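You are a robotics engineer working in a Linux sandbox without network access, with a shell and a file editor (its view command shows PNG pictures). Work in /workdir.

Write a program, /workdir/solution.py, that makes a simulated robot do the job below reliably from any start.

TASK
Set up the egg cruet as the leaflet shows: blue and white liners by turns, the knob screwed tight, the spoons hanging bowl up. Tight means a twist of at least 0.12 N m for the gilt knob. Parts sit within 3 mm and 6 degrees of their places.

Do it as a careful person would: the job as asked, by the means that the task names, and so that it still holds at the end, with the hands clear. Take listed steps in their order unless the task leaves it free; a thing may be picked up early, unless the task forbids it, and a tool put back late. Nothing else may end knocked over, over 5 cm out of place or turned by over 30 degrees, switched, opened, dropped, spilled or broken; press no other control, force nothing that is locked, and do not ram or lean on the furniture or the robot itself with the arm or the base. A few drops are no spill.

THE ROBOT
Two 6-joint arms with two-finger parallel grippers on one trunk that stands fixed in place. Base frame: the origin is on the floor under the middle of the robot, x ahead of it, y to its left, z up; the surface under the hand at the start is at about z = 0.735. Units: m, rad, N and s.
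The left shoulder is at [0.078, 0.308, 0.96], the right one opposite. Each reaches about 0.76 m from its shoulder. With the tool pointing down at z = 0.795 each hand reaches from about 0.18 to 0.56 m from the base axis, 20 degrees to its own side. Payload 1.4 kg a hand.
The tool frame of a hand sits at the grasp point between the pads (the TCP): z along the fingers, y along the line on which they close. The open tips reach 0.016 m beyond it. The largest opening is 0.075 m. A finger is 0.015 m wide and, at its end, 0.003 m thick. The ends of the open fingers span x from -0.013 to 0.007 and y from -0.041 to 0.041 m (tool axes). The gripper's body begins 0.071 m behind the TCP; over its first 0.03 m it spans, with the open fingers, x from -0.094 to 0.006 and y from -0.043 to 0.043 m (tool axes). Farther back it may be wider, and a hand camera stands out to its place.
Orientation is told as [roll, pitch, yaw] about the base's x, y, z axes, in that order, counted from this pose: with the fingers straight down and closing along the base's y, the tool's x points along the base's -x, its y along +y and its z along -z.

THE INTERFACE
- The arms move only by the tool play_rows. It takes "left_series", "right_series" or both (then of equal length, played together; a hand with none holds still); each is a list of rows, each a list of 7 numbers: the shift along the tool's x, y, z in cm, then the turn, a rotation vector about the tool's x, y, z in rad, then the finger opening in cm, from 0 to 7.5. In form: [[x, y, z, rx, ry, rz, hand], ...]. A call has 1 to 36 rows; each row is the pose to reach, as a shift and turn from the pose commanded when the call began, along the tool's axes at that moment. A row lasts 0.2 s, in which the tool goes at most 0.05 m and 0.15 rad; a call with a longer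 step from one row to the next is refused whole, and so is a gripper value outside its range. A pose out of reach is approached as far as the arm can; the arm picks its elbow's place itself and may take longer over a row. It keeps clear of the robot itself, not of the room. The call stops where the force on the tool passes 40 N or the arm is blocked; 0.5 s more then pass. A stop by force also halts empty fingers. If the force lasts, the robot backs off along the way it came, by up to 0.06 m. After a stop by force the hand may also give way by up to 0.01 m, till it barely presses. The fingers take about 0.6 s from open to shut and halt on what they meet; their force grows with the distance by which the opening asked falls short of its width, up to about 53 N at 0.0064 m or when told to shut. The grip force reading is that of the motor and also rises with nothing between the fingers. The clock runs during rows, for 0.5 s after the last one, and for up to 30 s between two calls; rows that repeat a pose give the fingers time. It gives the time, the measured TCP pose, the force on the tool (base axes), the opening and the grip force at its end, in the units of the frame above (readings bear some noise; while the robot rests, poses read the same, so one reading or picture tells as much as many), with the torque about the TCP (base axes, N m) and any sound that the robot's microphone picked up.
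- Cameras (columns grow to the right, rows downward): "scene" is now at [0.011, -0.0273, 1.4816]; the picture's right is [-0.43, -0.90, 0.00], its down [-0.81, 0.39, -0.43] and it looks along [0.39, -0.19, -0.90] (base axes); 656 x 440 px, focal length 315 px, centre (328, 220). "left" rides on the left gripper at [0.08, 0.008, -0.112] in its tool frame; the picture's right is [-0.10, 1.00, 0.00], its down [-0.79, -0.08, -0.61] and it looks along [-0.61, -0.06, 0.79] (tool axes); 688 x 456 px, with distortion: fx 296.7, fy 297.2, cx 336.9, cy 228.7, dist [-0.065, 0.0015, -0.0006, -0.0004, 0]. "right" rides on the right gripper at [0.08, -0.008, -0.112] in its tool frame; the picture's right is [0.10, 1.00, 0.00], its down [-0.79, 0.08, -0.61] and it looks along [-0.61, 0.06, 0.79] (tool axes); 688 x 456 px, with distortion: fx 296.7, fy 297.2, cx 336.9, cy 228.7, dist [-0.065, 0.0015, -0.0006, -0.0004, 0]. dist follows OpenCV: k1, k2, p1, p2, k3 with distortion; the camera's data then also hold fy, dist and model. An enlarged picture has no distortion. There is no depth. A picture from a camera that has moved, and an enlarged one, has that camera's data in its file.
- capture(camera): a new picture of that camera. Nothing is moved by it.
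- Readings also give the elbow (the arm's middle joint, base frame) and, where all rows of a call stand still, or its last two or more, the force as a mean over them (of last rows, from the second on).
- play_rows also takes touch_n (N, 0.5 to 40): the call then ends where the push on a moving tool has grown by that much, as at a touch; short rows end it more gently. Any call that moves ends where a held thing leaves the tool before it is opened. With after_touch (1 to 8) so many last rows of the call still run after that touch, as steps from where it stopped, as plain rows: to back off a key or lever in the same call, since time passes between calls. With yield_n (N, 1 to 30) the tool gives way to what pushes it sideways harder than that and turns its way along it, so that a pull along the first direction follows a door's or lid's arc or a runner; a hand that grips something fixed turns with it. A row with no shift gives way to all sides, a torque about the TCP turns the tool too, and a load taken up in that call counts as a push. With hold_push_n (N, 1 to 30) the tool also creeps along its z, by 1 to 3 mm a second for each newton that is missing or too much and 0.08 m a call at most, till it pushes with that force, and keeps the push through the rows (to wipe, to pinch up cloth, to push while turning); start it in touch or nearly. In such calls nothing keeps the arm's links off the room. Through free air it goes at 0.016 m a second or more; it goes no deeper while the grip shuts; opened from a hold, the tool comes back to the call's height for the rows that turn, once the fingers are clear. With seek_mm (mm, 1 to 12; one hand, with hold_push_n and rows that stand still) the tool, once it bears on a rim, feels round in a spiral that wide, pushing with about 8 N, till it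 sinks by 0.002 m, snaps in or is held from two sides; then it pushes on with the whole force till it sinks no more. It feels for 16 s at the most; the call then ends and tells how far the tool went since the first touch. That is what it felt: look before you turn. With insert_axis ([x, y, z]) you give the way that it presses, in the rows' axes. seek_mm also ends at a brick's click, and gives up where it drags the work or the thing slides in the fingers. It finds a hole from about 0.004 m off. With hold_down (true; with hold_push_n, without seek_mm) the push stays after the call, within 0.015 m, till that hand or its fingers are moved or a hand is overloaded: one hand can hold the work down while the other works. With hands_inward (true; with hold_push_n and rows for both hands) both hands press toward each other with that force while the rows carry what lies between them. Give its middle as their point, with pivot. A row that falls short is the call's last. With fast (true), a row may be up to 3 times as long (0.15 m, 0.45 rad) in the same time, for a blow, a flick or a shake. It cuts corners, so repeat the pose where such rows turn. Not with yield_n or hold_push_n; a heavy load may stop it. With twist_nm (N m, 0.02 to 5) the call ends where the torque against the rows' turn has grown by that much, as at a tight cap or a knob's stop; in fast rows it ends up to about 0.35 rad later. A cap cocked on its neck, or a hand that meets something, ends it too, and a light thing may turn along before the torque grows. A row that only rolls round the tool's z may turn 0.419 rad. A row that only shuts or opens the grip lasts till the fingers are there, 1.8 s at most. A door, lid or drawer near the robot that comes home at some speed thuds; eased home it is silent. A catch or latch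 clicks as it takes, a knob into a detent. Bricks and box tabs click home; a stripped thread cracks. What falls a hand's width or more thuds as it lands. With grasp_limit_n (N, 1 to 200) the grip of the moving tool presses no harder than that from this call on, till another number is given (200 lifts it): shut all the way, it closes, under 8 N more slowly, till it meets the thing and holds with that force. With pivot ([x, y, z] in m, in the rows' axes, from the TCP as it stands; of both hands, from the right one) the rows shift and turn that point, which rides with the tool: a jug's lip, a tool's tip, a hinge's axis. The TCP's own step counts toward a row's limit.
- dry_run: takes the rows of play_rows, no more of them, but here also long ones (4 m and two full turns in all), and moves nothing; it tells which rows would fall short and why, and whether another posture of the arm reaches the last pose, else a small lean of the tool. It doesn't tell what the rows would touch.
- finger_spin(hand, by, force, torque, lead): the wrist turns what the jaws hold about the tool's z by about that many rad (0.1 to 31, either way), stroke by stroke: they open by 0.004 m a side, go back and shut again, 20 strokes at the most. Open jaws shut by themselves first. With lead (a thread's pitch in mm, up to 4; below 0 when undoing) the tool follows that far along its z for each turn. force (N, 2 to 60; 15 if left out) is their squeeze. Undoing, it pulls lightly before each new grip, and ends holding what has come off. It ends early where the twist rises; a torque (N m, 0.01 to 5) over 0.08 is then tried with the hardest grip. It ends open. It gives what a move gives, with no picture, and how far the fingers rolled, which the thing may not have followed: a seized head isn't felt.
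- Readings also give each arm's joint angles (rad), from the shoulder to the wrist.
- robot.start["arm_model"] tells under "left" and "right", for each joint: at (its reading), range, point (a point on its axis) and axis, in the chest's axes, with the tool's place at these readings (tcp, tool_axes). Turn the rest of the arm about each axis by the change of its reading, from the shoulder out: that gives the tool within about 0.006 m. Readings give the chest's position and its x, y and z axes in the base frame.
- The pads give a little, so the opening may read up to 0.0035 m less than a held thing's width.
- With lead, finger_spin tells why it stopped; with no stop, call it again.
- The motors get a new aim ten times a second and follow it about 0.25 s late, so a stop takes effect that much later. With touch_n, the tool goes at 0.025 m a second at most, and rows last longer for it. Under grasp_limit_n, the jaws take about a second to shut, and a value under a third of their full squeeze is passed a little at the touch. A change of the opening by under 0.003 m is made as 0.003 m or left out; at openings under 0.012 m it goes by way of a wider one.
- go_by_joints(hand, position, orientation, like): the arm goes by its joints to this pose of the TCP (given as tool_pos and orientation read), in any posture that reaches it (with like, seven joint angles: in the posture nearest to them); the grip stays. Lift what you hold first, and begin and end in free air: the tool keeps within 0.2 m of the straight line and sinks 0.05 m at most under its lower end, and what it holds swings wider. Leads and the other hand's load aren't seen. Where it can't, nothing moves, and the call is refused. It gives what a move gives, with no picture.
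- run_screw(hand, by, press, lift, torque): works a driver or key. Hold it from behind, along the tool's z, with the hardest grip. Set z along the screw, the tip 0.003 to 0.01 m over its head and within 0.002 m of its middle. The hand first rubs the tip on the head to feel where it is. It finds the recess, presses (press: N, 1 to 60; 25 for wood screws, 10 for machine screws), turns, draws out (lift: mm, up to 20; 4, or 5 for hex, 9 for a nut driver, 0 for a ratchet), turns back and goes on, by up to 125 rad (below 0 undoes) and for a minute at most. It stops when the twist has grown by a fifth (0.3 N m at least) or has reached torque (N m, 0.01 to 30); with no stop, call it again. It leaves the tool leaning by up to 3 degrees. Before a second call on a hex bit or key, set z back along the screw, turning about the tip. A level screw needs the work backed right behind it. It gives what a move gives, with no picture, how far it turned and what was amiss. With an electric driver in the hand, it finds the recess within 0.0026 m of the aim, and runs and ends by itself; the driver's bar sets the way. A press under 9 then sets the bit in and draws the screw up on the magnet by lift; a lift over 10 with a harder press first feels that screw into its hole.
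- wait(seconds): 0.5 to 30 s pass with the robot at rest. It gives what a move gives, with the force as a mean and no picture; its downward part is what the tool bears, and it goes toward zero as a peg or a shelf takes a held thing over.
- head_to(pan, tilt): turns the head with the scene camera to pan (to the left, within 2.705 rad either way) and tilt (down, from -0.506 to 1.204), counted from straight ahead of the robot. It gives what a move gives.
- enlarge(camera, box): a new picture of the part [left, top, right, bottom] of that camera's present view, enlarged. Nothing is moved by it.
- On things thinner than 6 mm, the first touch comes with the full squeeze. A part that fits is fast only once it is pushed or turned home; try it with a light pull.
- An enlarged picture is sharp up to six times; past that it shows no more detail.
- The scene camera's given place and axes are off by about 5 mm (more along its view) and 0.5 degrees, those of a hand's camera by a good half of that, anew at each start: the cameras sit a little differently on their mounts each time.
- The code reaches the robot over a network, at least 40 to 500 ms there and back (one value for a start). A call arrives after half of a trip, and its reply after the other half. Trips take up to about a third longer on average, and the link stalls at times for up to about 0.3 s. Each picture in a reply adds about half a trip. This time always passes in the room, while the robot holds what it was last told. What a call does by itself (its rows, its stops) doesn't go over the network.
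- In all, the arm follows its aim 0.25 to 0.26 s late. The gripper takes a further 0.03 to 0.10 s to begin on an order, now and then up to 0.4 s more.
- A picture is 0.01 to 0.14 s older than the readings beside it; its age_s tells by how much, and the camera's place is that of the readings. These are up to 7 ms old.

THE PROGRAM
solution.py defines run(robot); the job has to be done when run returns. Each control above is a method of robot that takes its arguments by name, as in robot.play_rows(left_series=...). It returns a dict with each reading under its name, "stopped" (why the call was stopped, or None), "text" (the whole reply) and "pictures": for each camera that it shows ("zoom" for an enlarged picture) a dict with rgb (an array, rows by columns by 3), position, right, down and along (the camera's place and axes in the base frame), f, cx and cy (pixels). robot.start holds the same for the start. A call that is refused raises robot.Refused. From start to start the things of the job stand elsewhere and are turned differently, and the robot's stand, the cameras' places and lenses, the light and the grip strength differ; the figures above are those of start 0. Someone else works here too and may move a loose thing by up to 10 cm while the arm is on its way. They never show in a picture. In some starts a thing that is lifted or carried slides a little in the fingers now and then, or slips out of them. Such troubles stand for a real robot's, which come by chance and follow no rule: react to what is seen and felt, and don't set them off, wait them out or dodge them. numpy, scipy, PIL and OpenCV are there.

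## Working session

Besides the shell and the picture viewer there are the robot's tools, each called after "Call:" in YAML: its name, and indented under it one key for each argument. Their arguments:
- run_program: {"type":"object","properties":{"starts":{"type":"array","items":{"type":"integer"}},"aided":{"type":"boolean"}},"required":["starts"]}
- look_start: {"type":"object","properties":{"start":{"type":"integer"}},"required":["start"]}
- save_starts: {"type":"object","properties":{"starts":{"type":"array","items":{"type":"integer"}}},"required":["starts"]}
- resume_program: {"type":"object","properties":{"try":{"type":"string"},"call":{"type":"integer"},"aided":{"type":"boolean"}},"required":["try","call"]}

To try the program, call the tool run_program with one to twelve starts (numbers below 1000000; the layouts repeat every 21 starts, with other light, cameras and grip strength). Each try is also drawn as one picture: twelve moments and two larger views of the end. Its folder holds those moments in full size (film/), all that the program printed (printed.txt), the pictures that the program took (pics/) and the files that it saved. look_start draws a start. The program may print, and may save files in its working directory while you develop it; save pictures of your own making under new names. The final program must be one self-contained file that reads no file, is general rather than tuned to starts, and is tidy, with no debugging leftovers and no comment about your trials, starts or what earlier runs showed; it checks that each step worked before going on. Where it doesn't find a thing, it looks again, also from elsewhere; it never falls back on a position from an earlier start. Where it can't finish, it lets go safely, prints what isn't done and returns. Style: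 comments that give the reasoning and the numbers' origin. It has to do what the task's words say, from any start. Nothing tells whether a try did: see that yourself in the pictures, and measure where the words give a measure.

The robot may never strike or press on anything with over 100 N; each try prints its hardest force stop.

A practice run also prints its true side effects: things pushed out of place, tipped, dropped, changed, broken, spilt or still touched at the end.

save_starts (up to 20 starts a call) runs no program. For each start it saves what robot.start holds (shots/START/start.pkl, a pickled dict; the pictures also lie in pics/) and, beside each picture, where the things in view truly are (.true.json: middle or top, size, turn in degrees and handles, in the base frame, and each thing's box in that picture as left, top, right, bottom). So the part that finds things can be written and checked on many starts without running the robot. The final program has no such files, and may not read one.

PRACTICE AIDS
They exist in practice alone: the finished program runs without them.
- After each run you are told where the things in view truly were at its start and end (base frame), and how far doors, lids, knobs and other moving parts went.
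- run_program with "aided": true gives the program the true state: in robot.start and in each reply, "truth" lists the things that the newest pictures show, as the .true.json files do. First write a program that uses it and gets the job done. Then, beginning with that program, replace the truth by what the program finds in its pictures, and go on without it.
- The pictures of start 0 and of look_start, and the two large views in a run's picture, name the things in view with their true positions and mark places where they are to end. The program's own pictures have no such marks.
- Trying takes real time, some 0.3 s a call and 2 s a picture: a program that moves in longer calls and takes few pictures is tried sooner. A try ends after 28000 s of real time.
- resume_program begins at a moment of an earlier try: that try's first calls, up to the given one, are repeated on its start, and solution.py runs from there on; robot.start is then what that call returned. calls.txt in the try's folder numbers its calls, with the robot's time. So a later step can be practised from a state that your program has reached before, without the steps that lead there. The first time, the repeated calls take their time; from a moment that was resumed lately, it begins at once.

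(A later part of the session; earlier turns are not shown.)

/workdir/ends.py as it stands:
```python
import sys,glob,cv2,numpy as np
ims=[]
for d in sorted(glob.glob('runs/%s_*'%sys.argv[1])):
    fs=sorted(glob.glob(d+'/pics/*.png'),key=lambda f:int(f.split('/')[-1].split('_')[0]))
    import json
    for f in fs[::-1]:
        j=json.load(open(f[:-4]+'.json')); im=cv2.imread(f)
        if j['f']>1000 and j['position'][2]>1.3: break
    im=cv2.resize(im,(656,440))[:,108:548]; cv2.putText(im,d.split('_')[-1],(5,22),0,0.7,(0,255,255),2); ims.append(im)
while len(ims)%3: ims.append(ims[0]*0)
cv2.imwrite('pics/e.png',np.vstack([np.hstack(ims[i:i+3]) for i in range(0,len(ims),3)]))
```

Call:
run_program:
  starts: [31,32,33,34,36,37]

```text
start 31: the program ran to its end; ended at 1871 s after 972 calls; force stops 0; side effects: none; picture: runs/036_start31/film.png
truly, at the start (base frame, m): silver egg cup middle [0.323, 0.094, 0.764], turned -70.0 degrees; blue china liner middle [0.425, 0.117, 0.76], turned -90.0 degrees; silver egg cup middle [0.59, -0.068, 0.764], turned -171.0 degrees; white china liner middle [0.482, 0.225, 0.76], turned 94.0 degrees; silver egg cup middle [0.353, 0.169, 0.764], turned 127.0 degrees; blue china liner middle [0.397, 0.262, 0.76], turned -104.0 degrees; silver egg cup middle [0.335, -0.305, 0.764], turned -90.0 degrees; white china liner middle [0.496, -0.245, 0.76], turned 86.0 degrees; silver egg cup middle [0.353, 0.33, 0.764], turned 162.0 degrees; blue china liner middle [0.41, -0.344, 0.76], turned -83.0 degrees; silver egg cup middle [0.352, -0.2, 0.764], turned -15.0 degrees; white china liner middle [0.475, -0.388, 0.76], turned -55.0 degrees; spoon ring middle [0.606, -0.192, 0.752], turned -112.0 degrees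; egg spoon middle [0.549, 0.057, 0.798], turned -90.0 degrees; egg spoon middle [0.549, 0.107, 0.798], turned -90.0 degrees; egg spoon middle [0.549, 0.157, 0.798], turned -90.0 degrees
truly, at the end (base frame, m): silver egg cup middle [0.354, -0.014, 0.78], turned -11.0 degrees; blue china liner middle [0.487, -0.015, 0.8], turned -15.0 degrees; silver egg cup middle [0.488, -0.015, 0.78], turned -171.0 degrees; white china liner middle [0.421, 0.023, 0.8], turned 93.0 degrees; silver egg cup middle [0.353, -0.092, 0.78], turned -53.0 degrees; blue china liner middle [0.354, -0.014, 0.8], turned -134.0 degrees; silver egg cup middle [0.42, -0.132, 0.78], turned -30.0 degrees; white china liner middle [0.488, -0.094, 0.8], turned 72.0 degrees; silver egg cup middle [0.421, 0.024, 0.78], turned 117.0 degrees; blue china liner middle [0.42, -0.132, 0.8], turned 36.0 degrees; silver egg cup middle [0.488, -0.093, 0.78], turned -135.0 degrees; white china liner middle [0.353, -0.092, 0.8], turned -40.0 degrees; spoon ring middle [0.421, -0.054, 0.852], turned -91.0 degrees; egg spoon middle [0.44, -0.089, 0.832], turned 27.0 degrees; egg spoon middle [0.4, -0.088, 0.832], turned -32.0 degrees; egg spoon middle [0.461, -0.055, 0.832], turned 91.0 degrees
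Trying again: the cup is not where it was.
The cruet is set up.

start 32: the program ran to its end; ended at 1773 s after 868 calls; force stops 0; side effects: none; picture: runs/036_start32/film.png
truly, at the start (base frame, m): silver egg cup middle [0.335, 0.067, 0.764], turned -90.0 degrees; blue china liner middle [0.409, 0.048, 0.76], turned 11.0 degrees; silver egg cup middle [0.579, -0.206, 0.764], turned 35.0 degrees; white china liner middle [0.47, 0.159, 0.76], turned 157.0 degrees; silver egg cup middle [0.386, 0.156, 0.764], turned 175.0 degrees; blue china liner middle [0.386, 0.257, 0.76], turned 51.0 degrees; silver egg cup middle [0.291, -0.334, 0.764], turned -142.0 degrees; white china liner middle [0.37, -0.283, 0.76], turned -33.0 degrees; silver egg cup middle [0.297, 0.249, 0.764], turned 7.0 degrees; blue china liner middle [0.425, -0.355, 0.76], turned -90.0 degrees; silver egg cup middle [0.321, -0.433, 0.764], turned 153.0 degrees; white china liner middle [0.425, -0.437, 0.76], turned -90.0 degrees; spoon ring middle [0.613, -0.349, 0.752], turned -42.0 degrees; egg spoon middle [0.549, 0.007, 0.798], turned -90.0 degrees; egg spoon middle [0.549, 0.057, 0.798], turned -90.0 degrees; egg spoon middle [0.549, 0.107, 0.798], turned -90.0 degrees
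truly, at the end (base frame, m): silver egg cup middle [0.488, -0.065, 0.78], turned -105.0 degrees; blue china liner middle [0.488, -0.065, 0.8], turned -79.0 degrees; silver egg cup middle [0.487, -0.142, 0.78], turned 5.0 degrees; white china liner middle [0.421, -0.025, 0.8], turned -173.0 degrees; silver egg cup middle [0.421, -0.025, 0.78], turned -124.0 degrees; blue china liner middle [0.353, -0.064, 0.8], turned 37.0 degrees; silver egg cup middle [0.419, -0.181, 0.78], turned 173.0 degrees; white china liner middle [0.352, -0.141, 0.8], turned -19.0 degrees; silver egg cup middle [0.352, -0.063, 0.78], turned -129.0 degrees; blue china liner middle [0.419, -0.181, 0.8], turned -166.0 degrees; silver egg cup middle [0.352, -0.141, 0.78], turned -117.0 degrees; white china liner middle [0.487, -0.143, 0.8], turned -46.0 degrees; spoon ring middle [0.42, -0.103, 0.852], turned -28.0 degrees; egg spoon middle [0.442, -0.137, 0.832], turned 31.0 degrees; egg spoon middle [0.399, -0.068, 0.832], turned -151.0 degrees; egg spoon middle [0.38, -0.103, 0.832], turned -90.0 degrees
The cruet is set up.

start 33: the program ran to its end; ended at 2072 s after 991 calls; force stops 0; side effects: none; picture: runs/036_start33/film.png
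truly, at the start (base frame, m): silver egg cup middle [0.292, 0.002, 0.764], turned -133.0 degrees; blue china liner middle [0.375, 0.07, 0.76], turned -128.0 degrees; silver egg cup middle [0.235, -0.323, 0.764], turned -90.0 degrees; white china liner middle [0.382, 0.141, 0.76], turned -14.0 degrees; silver egg cup middle [0.39, 0.0, 0.764], turned -18.0 degrees; blue china liner middle [0.239, 0.222, 0.76], turned -88.0 degrees; silver egg cup middle [0.495, -0.374, 0.764], turned 139.0 degrees; white china liner middle [0.308, -0.328, 0.76], turned -127.0 degrees; silver egg cup middle [0.205, 0.132, 0.764], turned 176.0 degrees; blue china liner middle [0.325, -0.405, 0.76], turned -90.0 degrees; silver egg cup middle [0.201, -0.418, 0.764], turned -44.0 degrees; white china liner middle [0.325, -0.487, 0.76], turned -90.0 degrees; spoon ring middle [0.536, -0.199, 0.75], turned -111.0 degrees; egg spoon middle [0.449, -0.043, 0.798], turned -90.0 degrees; egg spoon middle [0.449, 0.007, 0.798], turned -90.0 degrees; egg spoon middle [0.449, 0.057, 0.798], turned -90.0 degrees
truly, at the end (base frame, m): silver egg cup middle [0.321, -0.075, 0.78], turned -119.0 degrees; blue china liner middle [0.388, -0.114, 0.8], turned 141.0 degrees; silver egg cup middle [0.253, -0.191, 0.78], turned -180.0 degrees; white china liner middle [0.322, -0.075, 0.8], turned -89.0 degrees; silver egg cup middle [0.253, -0.113, 0.78], turned -63.0 degrees; blue china liner middle [0.254, -0.113, 0.8], turned -43.0 degrees; silver egg cup middle [0.388, -0.192, 0.78], turned 124.0 degrees; white china liner middle [0.387, -0.191, 0.8], turned -81.0 degrees; silver egg cup middle [0.388, -0.114, 0.78], turned 145.0 degrees; blue china liner middle [0.32, -0.23, 0.8], turned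 0.0 degrees; silver egg cup middle [0.32, -0.231, 0.78], turned -60.0 degrees; white china liner middle [0.253, -0.191, 0.8], turned -16.0 degrees; spoon ring middle [0.32, -0.153, 0.852], turned -89.0 degrees; egg spoon middle [0.361, -0.151, 0.832], turned 90.0 degrees; egg spoon middle [0.301, -0.118, 0.832], turned -149.0 degrees; egg spoon middle [0.34, -0.187, 0.832], turned 30.0 degrees
Trying again: the right hand was stopped on its way (stopped in row 18 (left hand): the arm was blocked (arm near the other arm); the commanded pose is now the measured one).
The cruet is set up.

start 34: the program ran to its end; ended at 2201 s after 932 calls; force stops 0; side effects: none; picture: runs/036_start34/film.png
truly, at the start (base frame, m): silver egg cup middle [0.633, 0.151, 0.756], turned 7.0 degrees; blue china liner middle [0.313, 0.141, 0.76], turned -87.0 degrees; silver egg cup middle [0.376, -0.39, 0.764], turned 145.0 degrees; white china liner middle [0.433, 0.218, 0.76], turned -55.0 degrees; silver egg cup middle [0.497, 0.302, 0.764], turned 8.0 degrees; blue china liner middle [0.402, 0.337, 0.76], turned 93.0 degrees; silver egg cup middle [0.292, -0.286, 0.764], turned 164.0 degrees; white china liner middle [0.398, -0.213, 0.76], turned -177.0 degrees; silver egg cup middle [0.295, 0.209, 0.764], turned 123.0 degrees; blue china liner middle [0.425, -0.305, 0.76], turned -90.0 degrees; silver egg cup middle [0.291, -0.377, 0.764], turned -2.0 degrees; white china liner middle [0.447, -0.359, 0.76], turned -2.0 degrees; spoon ring middle [0.52, -0.263, 0.752], turned -89.0 degrees; egg spoon middle [0.549, 0.057, 0.798], turned -90.0 degrees; egg spoon middle [0.549, 0.107, 0.798], turned -90.0 degrees; egg spoon middle [0.549, 0.157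, 0.798], turned -90.0 degrees
truly, at the end (base frame, m): silver egg cup middle [0.487, -0.014, 0.78], turned -67.0 degrees; blue china liner middle [0.353, -0.014, 0.8], turned -42.0 degrees; silver egg cup middle [0.488, -0.092, 0.78], turned 144.0 degrees; white china liner middle [0.42, 0.025, 0.8], turned -55.0 degrees; silver egg cup middle [0.353, -0.014, 0.78], turned -37.0 degrees; blue china liner middle [0.488, -0.014, 0.8], turned 78.0 degrees; silver egg cup middle [0.42, -0.13, 0.78], turned 104.0 degrees; white china liner middle [0.353, -0.092, 0.8], turned 124.0 degrees; silver egg cup middle [0.42, 0.025, 0.78], turned -118.0 degrees; blue china liner middle [0.421, -0.13, 0.8], turned -89.0 degrees; silver egg cup middle [0.353, -0.092, 0.78], turned 88.0 degrees; white china liner middle [0.487, -0.092, 0.8], turned 89.0 degrees; spoon ring middle [0.421, -0.053, 0.852], turned -91.0 degrees; egg spoon middle [0.441, -0.087, 0.832], turned 29.0 degrees; egg spoon middle [0.402, -0.018, 0.832], turned -150.0 degrees; egg spoon middle [0.401, -0.086, 0.832], turned -30.0 degrees
Trying again: the cup is not where it was.
Trying again: the cup is not where it was.
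The cruet is set up.

start 36: the program ran to its end; ended at 1732 s after 920 calls; force stops 0; side effects: none; picture: runs/036_start36/film.png
truly, at the start (base frame, m): silver egg cup middle [0.635, 0.216, 0.756], turned 73.0 degrees; blue china liner middle [0.372, 0.094, 0.76], turned -59.0 degrees; silver egg cup middle [0.272, -0.113, 0.756], turned 15.0 degrees; white china liner middle [0.468, 0.185, 0.76], turned -162.0 degrees; silver egg cup middle [0.396, 0.188, 0.764], turned 127.0 degrees; blue china liner middle [0.482, 0.26, 0.76], turned -15.0 degrees; silver egg cup middle [0.334, -0.284, 0.764], turned -74.0 degrees; white china liner middle [0.425, -0.223, 0.76], turned -90.0 degrees; silver egg cup middle [0.382, 0.286, 0.764], turned 111.0 degrees; blue china liner middle [0.487, -0.248, 0.76], turned -41.0 degrees; silver egg cup middle [0.339, -0.201, 0.764], turned -149.0 degrees; white china liner middle [0.425, -0.387, 0.76], turned -90.0 degrees; spoon ring middle [0.6, -0.257, 0.752], turned 166.0 degrees; egg spoon middle [0.549, 0.057, 0.798], turned -90.0 degrees; egg spoon middle [0.549, 0.107, 0.798], turned -90.0 degrees; egg spoon middle [0.549, 0.157, 0.798], turned -90.0 degrees
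truly, at the end (base frame, m): silver egg cup middle [0.487, -0.014, 0.78], turned -2.0 degrees; blue china liner middle [0.352, -0.015, 0.8], turned -28.0 degrees; silver egg cup middle [0.419, -0.131, 0.78], turned -59.0 degrees; white china liner middle [0.419, 0.025, 0.8], turned 4.0 degrees; silver egg cup middle [0.353, -0.015, 0.78], turned -23.0 degrees; blue china liner middle [0.486, -0.014, 0.8], turned -74.0 degrees; silver egg cup middle [0.352, -0.092, 0.78], turned -89.0 degrees; white china liner middle [0.488, -0.092, 0.8], turned -45.0 degrees; silver egg cup middle [0.42, 0.025, 0.78], turned 156.0 degrees; blue china liner middle [0.42, -0.13, 0.8], turned 50.0 degrees; silver egg cup middle [0.487, -0.092, 0.78], turned -179.0 degrees; white china liner middle [0.353, -0.091, 0.8], turned -61.0 degrees; spoon ring middle [0.42, -0.054, 0.852], turned -150.0 degrees; egg spoon middle [0.44, -0.087, 0.832], turned 29.0 degrees; egg spoon middle [0.381, -0.054, 0.832], turned -92.0 degrees; egg spoon middle [0.401, -0.088, 0.832], turned -31.0 degrees
The cruet is set up.

start 37: the program ran to its end; ended at 2255 s after 952 calls; force stops 0; side effects: none; picture: runs/036_start37/film.png
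truly, at the start (base frame, m): silver egg cup middle [0.309, 0.005, 0.764], turned -121.0 degrees; blue china liner middle [0.443, -0.004, 0.76], turned 136.0 degrees; silver egg cup middle [0.308, -0.323, 0.764], turned 107.0 degrees; white china liner middle [0.478, 0.12, 0.76], turned -147.0 degrees; silver egg cup middle [0.376, 0.182, 0.764], turned -154.0 degrees; blue china liner middle [0.471, 0.215, 0.76], turned 18.0 degrees; silver egg cup middle [0.271, -0.398, 0.76], turned 114.0 degrees; white china liner middle [0.445, -0.344, 0.76], turned 86.0 degrees; silver egg cup middle [0.63, 0.241, 0.756], turned 29.0 degrees; blue china liner middle [0.425, -0.405, 0.76], turned -90.0 degrees; silver egg cup middle [0.324, -0.466, 0.764], turned -169.0 degrees; white china liner middle [0.425, -0.487, 0.76], turned -90.0 degrees; spoon ring middle [0.563, -0.344, 0.752], turned 104.0 degrees; egg spoon middle [0.549, -0.043, 0.798], turned -90.0 degrees; egg spoon middle [0.549, 0.007, 0.798], turned -90.0 degrees; egg spoon middle [0.549, 0.057, 0.798], turned -90.0 degrees
truly, at the end (base frame, m): silver egg cup middle [0.487, -0.115, 0.78], turned -152.0 degrees; blue china liner middle [0.487, -0.115, 0.8], turned 75.0 degrees; white china liner middle [0.422, -0.076, 0.8], turned 122.0 degrees; silver egg cup middle [0.353, -0.114, 0.78], turned -157.0 degrees; blue china liner middle [0.354, -0.114, 0.8], turned -28.0 degrees; silver egg cup middle [0.351, -0.193, 0.78], turned -141.0 degrees; white china liner middle [0.488, -0.193, 0.8], turned 86.0 degrees; silver egg cup middle [0.421, -0.076, 0.78], turned -17.0 degrees; blue china liner middle [0.42, -0.231, 0.8], turned -60.0 degrees; silver egg cup middle [0.42, -0.231, 0.78], turned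 131.0 degrees; white china liner middle [0.352, -0.192, 0.8], turned -16.0 degrees; spoon ring middle [0.42, -0.153, 0.852], turned 150.0 degrees; egg spoon middle [0.46, -0.152, 0.832], turned 90.0 degrees; egg spoon middle [0.439, -0.119, 0.832], turned 150.0 degrees; egg spoon middle [0.44, -0.188, 0.832], turned 29.0 degrees; egg spoon middle [0.401, -0.119, 0.832], turned -150.0 degrees
Trying again: the spoon does not sit as it should.
Trying again: the right hand can't make out the stand.
Trying again: the right hand can't make out the stand.
The cruet is set up.
```

```bash
cd /workdir && python ends.py 036 && for s in 31 32 33 34 36 37; do echo == $s; cat runs/036_start$s/printed.txt; done; ls runs/036_start33; head -c 1500 runs/036_start33/calls.txt
```

```text
== 31
Trying again: the cup is not where it was.
The cruet is set up.
== 32
The cruet is set up.
== 33
Trying again: the right hand was stopped on its way (stopped in row 18 (left hand): the arm was blocked (arm near the other arm); the commanded pose is now the measured one).
The cruet is set up.
== 34
Trying again: the cup is not where it was.
Trying again: the cup is not where it was.
The cruet is set up.
== 36
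The cruet is set up.
== 37
Trying again: the spoon does not sit as it should.
Trying again: the right hand can't make out the stand.
Trying again: the right hand can't make out the stand.
The cruet is set up.
calls.txt
film
film.png
pics
printed.txt
solution.py
1 5.8 s play_rows
2 10.8 s play_rows
3 12.3 s head_to
4 12.6 s capture
5 13.4 s enlarge
6 15.3 s enlarge
7 15.8 s enlarge
8 16.1 s enlarge
9 17.7 s enlarge
10 18.1 s enlarge
11 18.5 s enlarge
12 19.0 s enlarge
13 28.9 s enlarge
14 29.5 s enlarge
15 30.2 s enlarge
16 30.9 s enlarge
17 31.5 s enlarge
18 32.2 s enlarge
19 32.8 s enlarge
20 33.5 s enlarge
21 34.1 s enlarge
22 34.7 s enlarge
23 35.2 s enlarge
24 35.8 s enlarge
25 36.5 s enlarge
26 37.0 s enlarge
27 37.8 s enlarge
28 38.6 s enlarge
29 39.4 s enlarge
30 43.3 s enlarge
31 44.0 s enlarge
32 44.4 s enlarge
33 44.8 s enlarge
34 45.3 s enlarge
35 46.7 s dry_run
36 54.3 s play_rows
37 54.6 s enlarge
38 56.0 s dry_run
39 59.6 s play_rows
40 59.9 s enlarge
41 60.8 s dry_run
42 63.8 s play_rows
43 64.0 s enlarge
44 64.9 s dry_run
45 70.2 s play_rows
46 70.4 s enlarge
47 79.5 s play_rows
48 79.8 s enlarge
49 80.2 s enlarge
50 80.6 s enlarge
51 81.1 s enlarge
52 82.4 s enlarge
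53 82.8 s enlarge
54 83.3 s enlarge
55 83.8 s enlarge
56 85.2 s dry_run
57 89.8 s play_rows
58 90.1 s enlarge
59 91.4 s dry_run
60 95.8 s play_rows
61 96.1 s enlarge
62 97.0 s dry_run
63 100.8 s play_rows
64 101.1 s enlarge
65 101.9 s dry_run
66 105.9 s play_rows
67 106.2 s enlarge
68 113.7 s play_rows
69 114.0 s enlarge
70 114.6 s enlarge
71 115.0 s enlarge
72 115.4 s enlarge
73 116.7 s enlarge
74 117.1 s enlarge
75 117.5 s enlarge
76 117.9 s enlarge
77 123.9 s play_rows
78 124.2 s enlarge
79 126.3 s play_rows
80 128.5 s play_rows
81 130.5 s play_rows
8
```

View /workdir/pics/e.png

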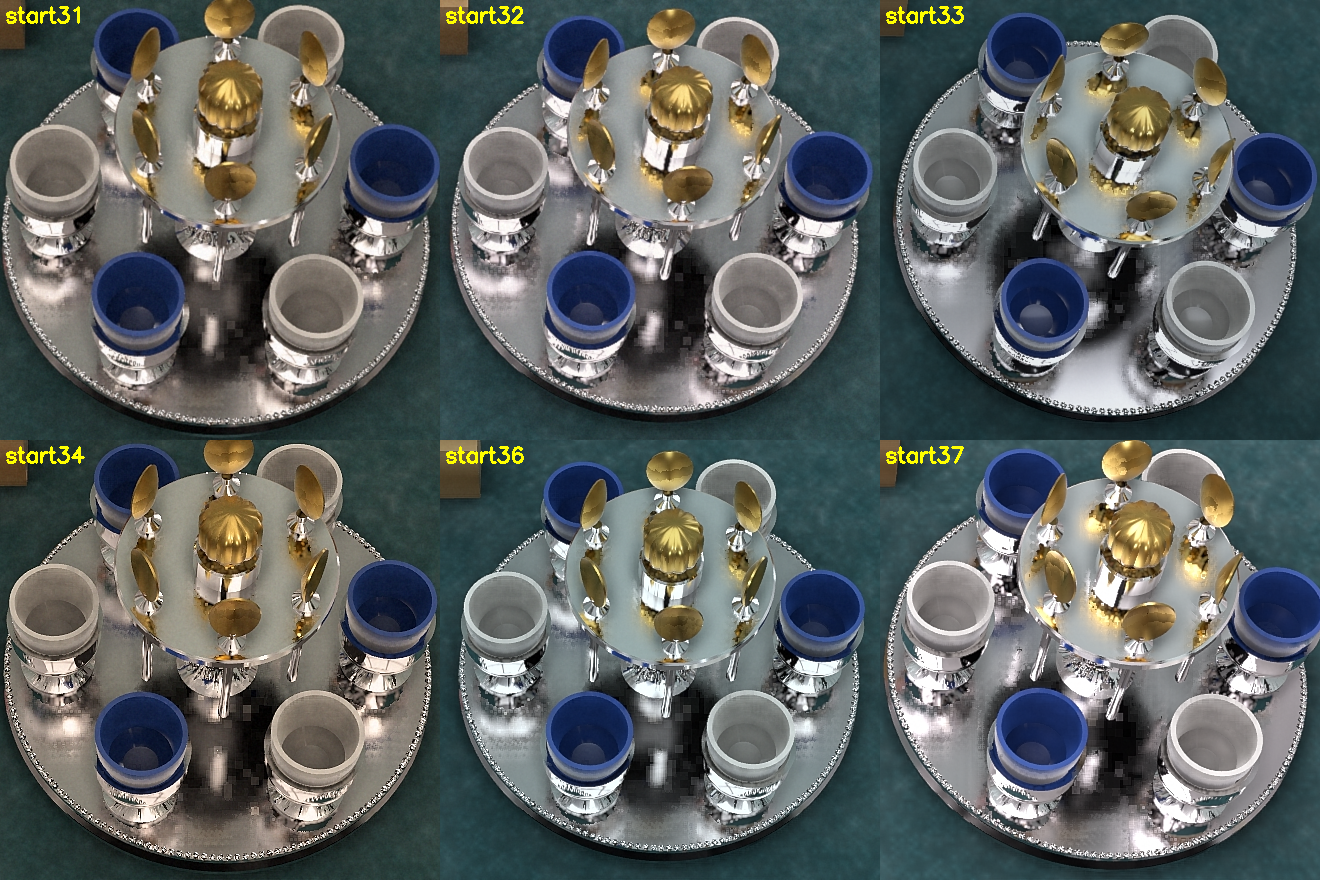

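```bash
cd /workdir && grep -n "def " solution.py | sed -n 1,200p
```

```text
43:def pose(position=(0, 0, 0), rotation=np.eye(3)):
49:def turn(rotvec):
53:def rotvec(R):
57:def inv(T):
61:def carry(T, points):
66:def shifted(T, shift):
70:def nudged(T, change):
75:def swung(T, point, rotvec_):
80:def difference(A, B):
85:def tilt_of(T):
89:def yaw_of(T):
93:def wrap(angle, period=2 * np.pi):
97:def leaning(yaw, pitch):
102:def aligned(T, like):
107:def polar(radius, angle, z=0.0):
111:def flat(vector):
115:def unit(vector):
119:def spun(angles):
126:def angle_about(axis, u, v):
139:    def __init__(self, start, side, offsets=0.0, footing=np.eye(4)):
149:    def forward(self, q):
159:    def postures(self, goals, spare=0.0):
186:    def inverse(self, goals):
202:def along(a, b, spacing):
216:    def __init__(self, section, rims=(), flanks=(), contours=None, undersides=(), tint=PLAIN):
227:    def surface(self, spacing):
233:    def edges(self, eye, spacing, lying):
256:    def hides(self, points, eye):
275:    def __init__(self, corners, lines=(), tint=PLAIN):
280:    def surface(self, spacing):
288:    def edges(self, eye, spacing, lying):
293:    def hides(self, points, eye):
301:def box(xs, ys, zs):
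309:    def __init__(self, name, pieces, grain=0.4 * MM):
314:    def cloud(self):
318:    def middle(self):
321:    def surface(self, spacing):
325:    def at(self, T):
372:def border(corners):
407:def finger(way):
429:def hand_shape(millimetres):
435:def finger_lines(opening):
447:def camera_of(picture):
457:    def __init__(self, picture, camera):
468:    def pixels(self, points):
472:    def pixels_per_metre(self, point):
475:    def on_level(self, pixels, z):
481:    def colours(self, pixels):
486:    def strength(change, brightness, tint):
496:    def edge_map(self, tint, slack):
514:    def nearest_edges(self, pixels, normals, tints, reach):
534:    def outline(self, shape, T, others=(), spacing=2.0 * MM):
556:    def covered(self, points, others):
563:    def clarity(self, shape, T, others):
576:    def differs(self, earlier, points):
582:    def has_changed(self, earlier, shape, T):
585:    def gilt_cover(self, points):
591:    def scan(self, shape, T, shifts, stride, others=()):
614:def doubt(shift, tilt, axes=np.eye(3), lever=np.zeros(3)):
622:def fit(sights, shape, T, reach, expected, spread):
658:def peaks_of(places, scores, count, apart):
667:def lattice(stride, *half_widths):
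672:def locate_from(sights, shape, guesses, window, spread, tries=3):
686:def locate(view, shape, guesses, window, spread, others=(), tries=3):
690:def tied(sights, shape, T, window):
701:def locate_part(view, shape, guesses, window, spread, others=(), tries=3):
711:def fit_across(first, second, shape, T, spread):
724:def mosaic(pictures):
747:    def __init__(self, shape, T, host=None, seat=None):
753:    def middle(self):
757:def solids(things, *without):
765:def resting(shape, tilt, heading):
773:def ways_to_rest(shape, fallen):
790:def has_colour(view, shape, T, others=()):
803:def likely_places(view, shape, fallen, count, middle, half, may_be):
819:def locate_resting(view, shape, fallen, place, others, tries=4):
826:def is_real(view, shape, T, others):
833:def every_way(shape, point, tilts):
840:def rough_poses(sights, shape, point, is_free):
858:def rolled(sights, T):
864:def locate_all_round(sights, shape, point, is_free):
877:def locate_on_post(view, T, others):
882:def locate_seated_ring(view, T, spoons, others):
901:def locate_seated(view, shape, T, others):
919:def mouth(shape):
924:def sits_on(shape, seat, T):
938:def least_score(shape):
950:    def __init__(self, robot):
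961:    def face(self, pan):
966:    def view(self, picture):
969:    def enlarged(self, points):
973:    def close_view(self, points):
976:    def table_view(self):
980:    def find_fixtures(self):
1014:    def loose(self, *shapes):
1017:    def seated(self, shape):
1020:    def open_seats(self, seats):
1023:    def missing(self):
1026:    def pose_on(self, seat):
1029:    def turn_left(self, spoon):
1033:    def turn_ring(self, T):
1040:    def whole(self, host):
1046:    def enter(self, seat, T):
1061:    def survey(self):
1080:    def check(self, table, cruet):
1097:    def trace(self, table):
1117:    def track(self, host, view, table):
1136:    def track_ring(self, cruet):
1143:    def search(self, view, closer, middle, half, rounds, others=()):
1149:        def may_be(T):
1178:    def search_seats(self, cruet):
1189:    def search_rack(self):
1198:    def free_test(self, more=()):
1208:    def free_spots(self, count):
1217:def around(T, radius):
1231:    def __init__(self, things, floor):
1244:    def cells(self, points):
1248:    def depth(self, points):
1252:    def room(self, poses, cloud):
1262:def hand_cloud(millimetres):
1268:def crowding(room):
1283:    def __init__(self, robot, side):
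1294:    def read(self, reply):
1300:    def tool(self):
1304:    def aimed(self):
1308:    def solids(self):
1314:    def look(self, points, margin=0.01):
1324:    def with_errors(self, errors):
1329:    def calibrate(self, seen=(), true=(), spread=1.0 * MM):
1335:        def misses(scaled):
1348:    def rows(self, postures):
1354:    def play(self, postures, step, **options):
1384:    def line(self, start, goal):
1390:    def glide(self, goal, step=0.012, **options):
1393:    def sink(self, goal, step=0.008, **options):
1397:    def jaws(self, opening, **options):
1402:    def lower(self, goal):
1410:    def rise(self, height, step=0.008):
1422:    def swing(self, axis, grip, angles, **options):
1428:    def route(self, goal, terrain):
1435:        def column(T, rise):  # near the end of reach it bends, and may then come near to things
1457:    def sketch(self, goal, terrain):
1462:    def can_travel(self, goal, terrain):
1469:    def travel(self, goal, terrain):
1476:def enlargement(robot, camera, lens, slopes):
1534:def grip_at(shape, pitch):
1542:def all_grips(shape):
1552:def pose_costs(arm, width, tools, entry, terrain, margin=3 * MM):
1572:def grip_costs(arms, shape, place, terrain):
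1587:def move_costs(shape, starts, ends):
1594:def best_plan(arms, thing, start, end, place):
1608:    def __init__(self, scene, arms):
1611:    def terrain(self, *without):
1615:    def terrain_for(self, arm):
1620:    def terrain_at(self, T):
1625:    def place_of(self, thing):
1628:    def places(self, seats):
1631:    def spare_places(self, shape, tilt=LYING):
1638:    def costs_at(self, shape, place):
1644:    def next_move(self, seats, whim):
1676:    def detour(self, thing, start, ends):
1688:    def stroke(self, thing, angle):
1707:def parking_pose(arm):
1716:    def __init__(self, robot):
1729:    def hiding(self, arm, drift, *without):
1732:    def sight_host(self, arm, view, host, window, others=()):
1743:    def sight_loose(self, arm, thing):
1760:    def sight_load(self, arm, own, side=None):
1782:    def look_at_stand(self, arm, shape, T, others=()):
1788:    def sight_ring(self, arm, drift, others, newcomers=()):
1800:    def sight_seat(self, arm, helper, goal):
1826:    def viewpoints(self, arm, middle, slants, distances):
1841:    def tour(self, arm, middle, count, by_posture=False):
1860:    def can_share(self, arm, helper, goal, depth):
1871:    def call_helper(self, arm, depth):
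1896:    def calibrate(self, arm):
1917:    def inspect(self, shapes, point):
1933:    def look_round(self):
1949:    def take(self, plan):
1972:    def best_goal(self, arm, places):
1982:    def line_up(self, arm, helper, place, goal, aside):
1997:    def insert(self, arm, helper, place, goal, tool):
2015:    def seat(self, arm, places):
2047:    def put_down(self, arm, places=()):
2063:    def let_go(self, arm):
2068:    def move_a_part(self, seats):
2089:    def grip_knob(self, arm, knob, grip):
2104:    def draw_tight(self, arm, axis, grip):
2119:    def tighten(self):
2148:    def sight_hanging(self, arm, spoon):
2159:    def turn_spoon(self, spoon):
2185:    def spoons_to_turn(self):
2194:    def park(self, arm):
2207:    def park_both(self):
2215:    def persist(self, action, done, limit=4 * len(SEATS)):
2238:    def work(self):
2247:    def is_done(self):
2250:    def prepare(self):
2255:    def give_up(self, reason):
2269:    def run(self):
```

View /workdir/runs/036_start33/film.png

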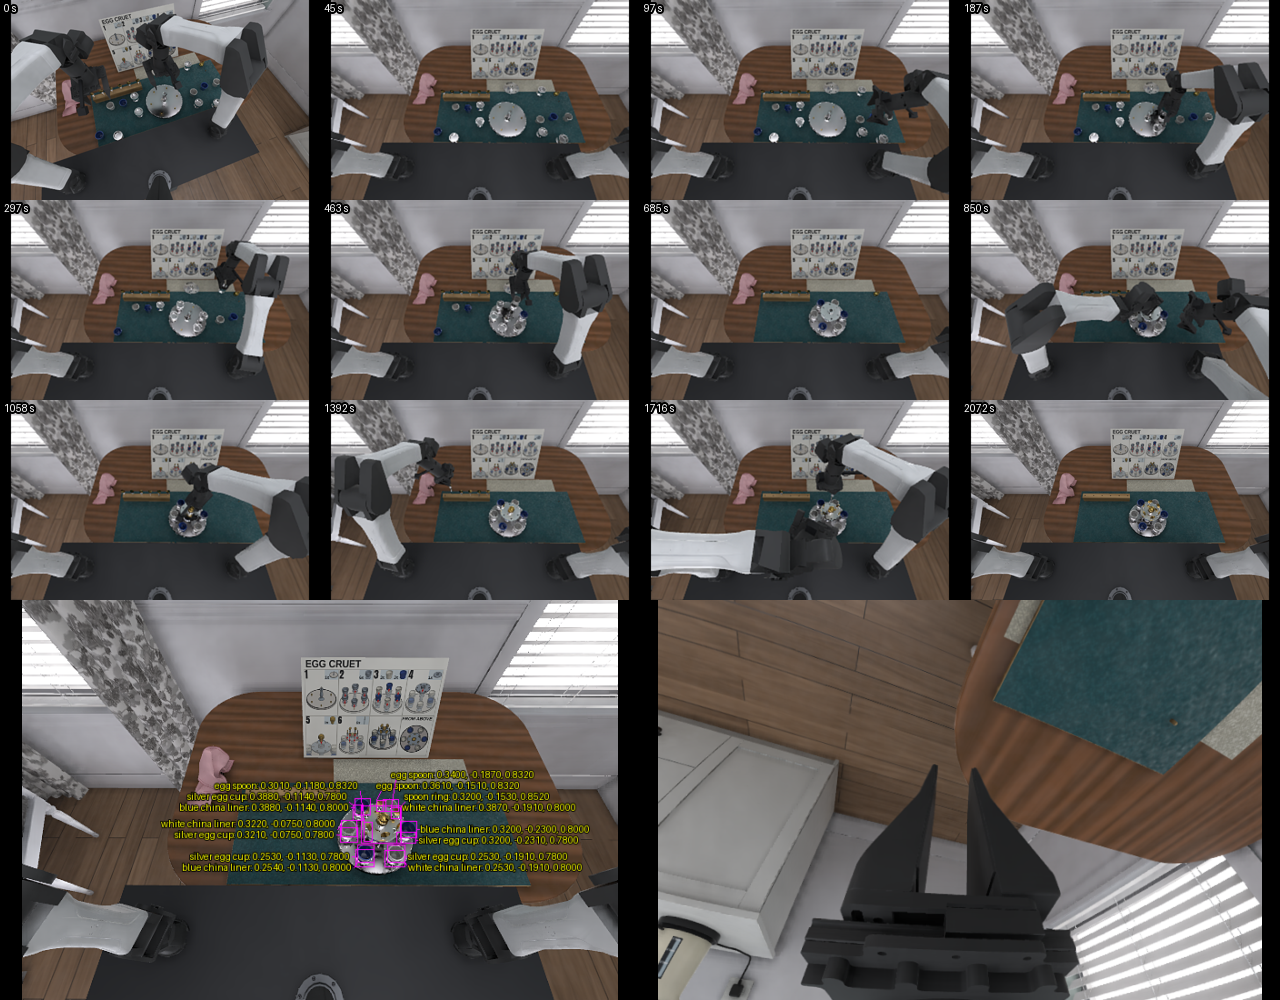

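View /workdir/runs/036_start37/film.png

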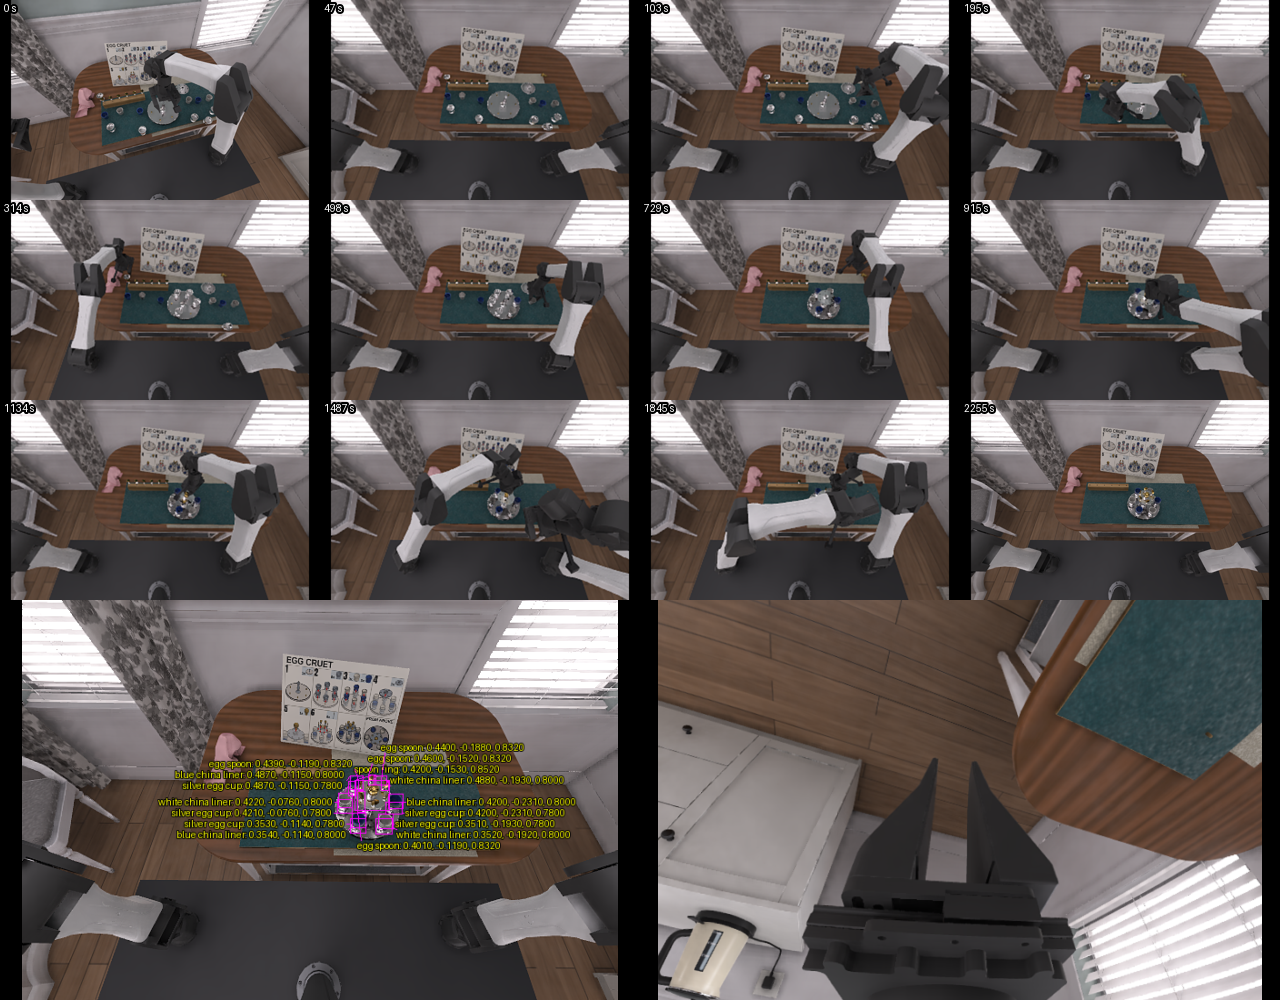

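```bash
cd /workdir && sed -n 2083,2147p solution.py && sed -n 2205,2283p solution.py
```

```text
        plan = self.planner.next_move(seats, 0.3 * max(self.troubles - 1, 0))
        self.take(plan)
        (self.seat if plan.place.seat else self.put_down)(plan.arm, [plan.place])

    # ------------------------------------------------------------ screwing

    def grip_knob(self, arm, knob, grip):
        """Looks how high the knob is now and takes hold of it, so lightly that the pads slip at little
        over 0.1 N m. Gives its pose as the hand sees it."""
        view, drift = self.look_at_stand(arm, KNOB, knob.pose)
        match = locate_on_post(view, drift @ knob.pose, self.hiding(arm, drift, knob))
        if match.score > LIKELY:
            knob.pose = shifted(knob.pose, (inv(drift) @ match.pose - knob.pose)[2, 3] * UP)
        if arm.lower(drift @ knob.pose @ grip) > 6 * MM:
            raise Trouble("the fingers met something on their way down to the knob")
        arm.jaws(0, grasp_limit_n=12)
        if arm.width < 0.7 * KNOB_WIDTH:
            self.scene.things.remove(knob)
            raise Trouble("the knob is not on the post")
        return drift @ knob.pose

    def draw_tight(self, arm, axis, grip):
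        """Turns on in steps of 7 degrees; the grip limits the twist by slipping, and gets firmer only
        while that is too small. 0.12 N m are asked for. The joints' friction adds up to 0.07 to the
        reading and now and then more, so two readings in a row have to show enough."""
        squeeze, enough = 22, 0
        for k in range(6):
            arm.jaws(0, grasp_limit_n=squeeze)
            arm.swing(axis, grip, -7 * DEG * (k + np.array([0.5, 1])))
            twist = self.robot.wait(seconds=1)[arm.side + "_torque"][2]
            enough = enough + 1 if twist > 0.19 else 0
            if enough == 2:
                return True
            squeeze += 5 * (0.08 < twist < 0.24)
        return False

    def tighten(self):
        """Runs the knob down its six turns (6 mm) of thread, stroke by stroke, and draws it tight where
        the twist rises. Higher up such a rise is the wrist's friction or a crossed thread."""
        knob = self.scene.seated(KNOB)[0]
        stroke = self.planner.stroke(knob, -150 * DEG)
        if not stroke:
            raise Trouble("no hand can turn the knob")
        arm, grip, sweep = stroke
        arm.opening = KNOB_WIDTH + JAW_PLAY
        arm.travel(shifted(knob.pose @ grip, HOVER * UP), self.planner.terrain())
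        met, turned, depths = False, 0.0, []
        while turned < 9 * 2 * np.pi and not self.tight:
            axis = self.grip_knob(arm, knob, grip)
            depths.append((self.scene.pose_on(knob.seat) - knob.pose)[2, 3])
            if np.median(depths[-3:]) > 3 * MM and (met or turned > 7 * 2 * np.pi):
                met, self.tight = False, self.draw_tight(arm, axis, grip)
            else:
                met = bool(arm.swing(axis, grip, np.linspace(0, sweep, 30), twist_nm=0.1))
            angle = wrap(yaw_of(inv(axis) @ arm.tool @ inv(grip)) + np.pi / 2) - np.pi / 2
            turned += max(-angle, 1.0)
            arm.jaws(KNOB_WIDTH + JAW_PLAY)
            if not self.tight:
                arm.swing(axis, grip, np.linspace(angle, 0, 30))
        arm.rise(HOVER)
        if not self.tight:
            raise Trouble("the knob does not get tight")

    # ------------------------------------------------------------ turning the spoons outward

            arm.aim, arm.lead = arm.q, 0.0  # the robot counts its rows from another pose than was thought

    def park_both(self):
        """The arm that came last leaves first; if it can't, the other one makes way."""
        earlier, later = sorted(self.arms, key=lambda arm: arm.came_at)
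        with suppress(Trouble):
            self.park(later)
        self.park(earlier)
        self.park(later)

    def persist(self, action, done, limit=4 * len(SEATS)):
        """Repeats the action, each time after a fresh look over the table, until it is done."""
        lost = False
        for _ in range(limit):
            try:
                if lost:
                    lost = False
                    self.look_round()
                self.park_both()
                if self.scene.rack:
                    self.scene.in_hand = [arm.load.shape for arm in self.arms if arm.load]
                    self.scene.survey()
                if done():
                    return
                action()
                self.troubles = 0
            except (Trouble, self.robot.Refused) as trouble:
                self.troubles, lost = self.troubles + 1, isinstance(trouble, NotFound)
                if self.troubles >= self.PATIENCE:
                    raise
                print(f"Trying again: {trouble}.")
        raise Trouble("it does not get any further")

    def work(self):
        """One move of the leaflet's first step that isn't done, which may be one that has come undone."""
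        for seats in STEPS:
            if self.scene.open_seats(seats):
                return self.move_a_part(self.scene.open_seats(seats))
            if seats[0].shape is KNOB and not self.tight:
                return self.tighten()
        self.turn_spoon(min(self.spoons_to_turn(), key=lambda spoon: self.strokes[spoon]))

    def is_done(self):
        return self.tight and not self.scene.open_seats(SEATS) and not self.spoons_to_turn()

    def prepare(self):
        self.persist(self.scene.find_fixtures, lambda: self.scene.rack)
        for arm in self.arms:
            self.persist(lambda: self.calibrate(arm), lambda: arm.seen_tcp is not None)

    def give_up(self, reason):
        """Puts down what is held, clears the hands away and tells what is left to do."""
        for arm in self.arms:
            with suppress(Trouble, self.robot.Refused):
                if arm.load:
                    self.put_down(arm)
            with suppress(Trouble, self.robot.Refused):
                self.park(arm)
        left = Counter(seat.shape.name for seat in self.scene.open_seats(SEATS))
        print(f"Not finished: {reason}.")
        print("Not in place:", ", ".join(f"{count} x {name}" for name, count in left.items()) or "nothing")
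        if not self.tight:
            print("The knob is not screwed tight.")

    def run(self):
        try:
            self.prepare()
            self.persist(self.work, self.is_done)
        except (Trouble, self.robot.Refused) as trouble:
            self.give_up(trouble)
        else:
            print("The cruet is set up.")
        askew = set(self.scene.seated(SPOON)) - self.outward
        if askew:
            print(f"Hanging bowl up, but not turned to face outward: {len(askew)} x spoon")


def run(robot):
    Job(robot).run()
```

```bash
cd /workdir && sed -n 1346,1422p solution.py; sed -n 1858,1895p solution.py; for d in runs/035_* runs/036_*; do [ -d $d ] && echo $d waits: $(grep -c " wait" $d/calls.txt) : $(grep " wait" $d/calls.txt | awk '{printf "%s ",$1}'); done; grep -v -E "^[0-9]+ [0-9.]+ s [a-z_]+$" runs/036_start33/calls.txt | head
```

```text
    # ------------------------------------------------------------ moving

    def rows(self, postures):
        """The postures as the robot takes them: counted from the pose last commanded."""
        poses = inv(self.model.forward(self.aim + self.lead)[0]) @ self.model.forward(postures)
        openings = np.full(len(poses), self.opening)
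        return np.c_[100 * poses[:, :3, 3], rotvec(poses[:, :3, :3]), 100 * openings].tolist()

    def play(self, postures, step, **options):
        """Plays a path of postures in rows of at most `step` (m), gently at both ends. Each joint is
        led by as much as it trails through friction. Gives the reason of a stop."""
        postures = np.vstack([self.aim, postures])
        path = self.model.forward(postures)
        moves = np.array([difference(b, a) for a, b in zip(path, path[1:])])
        lengths = np.r_[0, np.cumsum(np.maximum(np.linalg.norm(moves[:, :3], axis=1) / step,
                                                np.linalg.norm(moves[:, 3:], axis=1) / 0.11) + 1e-9)]
        count = int(np.ceil(lengths[-1]))
        marks = np.r_[0.35, np.arange(1, count), count - 0.35, count] * lengths[-1] / count
        rows = np.transpose([np.interp(marks, lengths, joint) for joint in postures.T])
        for part in np.array_split(rows, -(-len(rows) // 36)):
            aim, lead, led = self.aim, self.lead, []
            for q in part:
                kept = np.exp(-np.abs(q - aim) / 0.003)
                aim, lead = q, kept * lead + (1 - kept) * self.TRAIL * np.sign(q - aim)
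                led.append(aim + lead)
            self.read(self.robot.play_rows(**{self.side + "_series": self.rows(led)}, **options))
            short = "out of reach" in self.reply["text"]
            # After a stop or a row that has fallen short, the robot aims at where it is.
            self.aim, self.lead = (self.q, 0.0) if self.reply["stopped"] or short else (aim, lead)
            if self.load and self.width < 0.4 * self.load_width:
                name, self.load = self.load.shape.name, None
                raise Trouble(f"the {name} has slipped out of the fingers")
            if short:
                raise Trouble(f"the {self.side} arm has not got as far as it should")
            if self.reply["stopped"]:
                break
        return self.reply["stopped"]

    def line(self, start, goal):
        """Postures along the straight way from one pose to another, as far as they are in reach."""
        change = difference(goal, start)
        count = int(max(np.linalg.norm(change[:3]) / 0.01, np.linalg.norm(change[3:]) / 0.08)) + 1
        return self.chain.inverse([nudged(start, change * (k + 1) / count) for k in range(count)])[0]

    def glide(self, goal, step=0.012, **options):
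        return self.play(self.line(self.aimed, goal), step, **options)

    def sink(self, goal, step=0.008, **options):
        """A short move that makes up for the miss that the hand has now, as from a load's weight."""
        return self.glide(nudged(goal, difference(self.aimed, self.tool)), step, **options)

    def jaws(self, opening, **options):
        self.opening = float(np.clip(opening, 0, 0.075))
        row = [0.0] * 6 + [self.opening * 100]
        self.read(self.robot.play_rows(**{self.side + "_series": [row]}, **options))

    def lower(self, goal):
        """Sinks to the goal or till something bears; gives the height that is left. The arm is soft
        (1 N per mm or less), so missing by a cm presses gently. Its friction may feel like a touch,
        so one stop does not count."""
        if self.sink(goal, 0.004, touch_n=18):
            self.sink(goal, 0.004, touch_n=18)
        return self.tool[2, 3] - goal[2, 3]

    def rise(self, height, step=0.008):
        """Goes straight up, and makes up for it if a load drags the hand down. A load that hardly comes
        along is held fast, as the knob is by its thread; it is let go before the stand gets dragged."""
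        start, goal = self.tool, shifted(self.tool, height * UP)
        self.glide(goal, step)
        if self.load and (self.tool - start)[2, 3] < 0.3 * height:
            name, self.load = self.load.shape.name, None
            self.glide(start, step)
            raise Trouble(f"the {name} is held fast")
        if self.tool[2, 3] < goal[2, 3] - 5 * MM:
            self.sink(goal, step)

    def swing(self, axis, grip, angles, **options):
                merits *= apart > 0.2

    def can_share(self, arm, helper, goal, depth):
        """Asks the robot whether the helper can go to its goal, and the arm then sink by `depth` beside
        it with a cm to spare."""
        way = helper.sketch(goal, self.planner.terrain_for(helper))
        nearer = 0.01 * unit((goal - arm.tool)[:3, 3] * [1, 1, 0])
        heights = np.linspace(0.02, -depth, 6)
        work = arm.chain.inverse([shifted(arm.aimed, nearer + z * UP) for z in heights])[0]
        reply = self.robot.dry_run(**{arm.side + "_series": arm.rows([*[arm.aim] * len(way), *work]),
                                      helper.side + "_series": helper.rows([*way, *[way[-1]] * len(work)])})
        return "fall short" not in reply["text"]

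    def call_helper(self, arm, depth):
        """Brings the other hand, on its own side of this one, to where its camera sees the held part
        across this hand's line of sight. Gives that arm, or None if there is no such place."""
        helper, T = self.arms[arm is self.arms[0]], arm.tool @ arm.load.pose
        helper.opening, middle = 0.075, carry(T, 0.5 * arm.load.shape.middle)
        poses = self.viewpoints(helper, middle, (50, 60, 70), (0.28, 0.31, 0.35, 0.39, 0.43, 0.48))
        wrist, elbow = carry(arm.tool, WRIST), np.array(arm.reply[arm.side + "_elbow"])
        limb = cKDTree(np.vstack([along(arm.tool[:3, 3], wrist, 0.02), along(wrist, elbow, 0.02)]))
        wrists = (poses @ pose(WRIST))[:, :3, 3]
        gaps = limb.query(np.linspace(poses[:, :3, 3], wrists, 8))[0].min(0)
        sights = (poses @ helper.mount)[:, :3, 3] - middle
        across = np.abs(unit(sights) @ arm.tool[:3, 1])
        merit = across / np.linalg.norm(sights, axis=1) ** 0.5
        merit *= (across > 0.35) & ((wrists - wrist)[:, 1] * helper.way > 0.15) & (gaps > 0.135)
        while merit.any():
            best = np.argmax(merit)
            with suppress(Trouble):
                if self.can_share(arm, helper, poses[best], depth):
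                    break
            merit *= gaps > gaps[best] + 0.01
        else:
            return None
        helper.travel(poses[best], self.planner.terrain_for(helper))
        return helper

runs/035_start20 waits: 3 : 561 564 567
runs/035_start24 waits: 8 : 545 548 551 554 557 560 580 583
runs/035_start25 waits: 8 : 517 520 523 526 529 532 546 549
runs/035_start28 waits: 4 : 533 536 539 542
runs/035_start29 waits: 5 : 577 580 583 586 589
runs/035_start30 waits: 14 : 484 487 490 493 496 499 519 522 525 528 531 534 566 569
runs/036_start31 waits: 4 : 544 547 550 553
runs/036_start32 waits: 3 : 532 535 538
runs/036_start33 waits: 10 : 576 579 582 585 588 591 605 608 611 614
runs/036_start34 waits: 9 : 563 566 569 572 575 578 598 601 604
runs/036_start36 waits: 16 : 491 494 497 500 503 506 538 541 544 547 550 553 567 570 573 576
runs/036_start37 waits: 6 : 556 559 562 565 568 571
```

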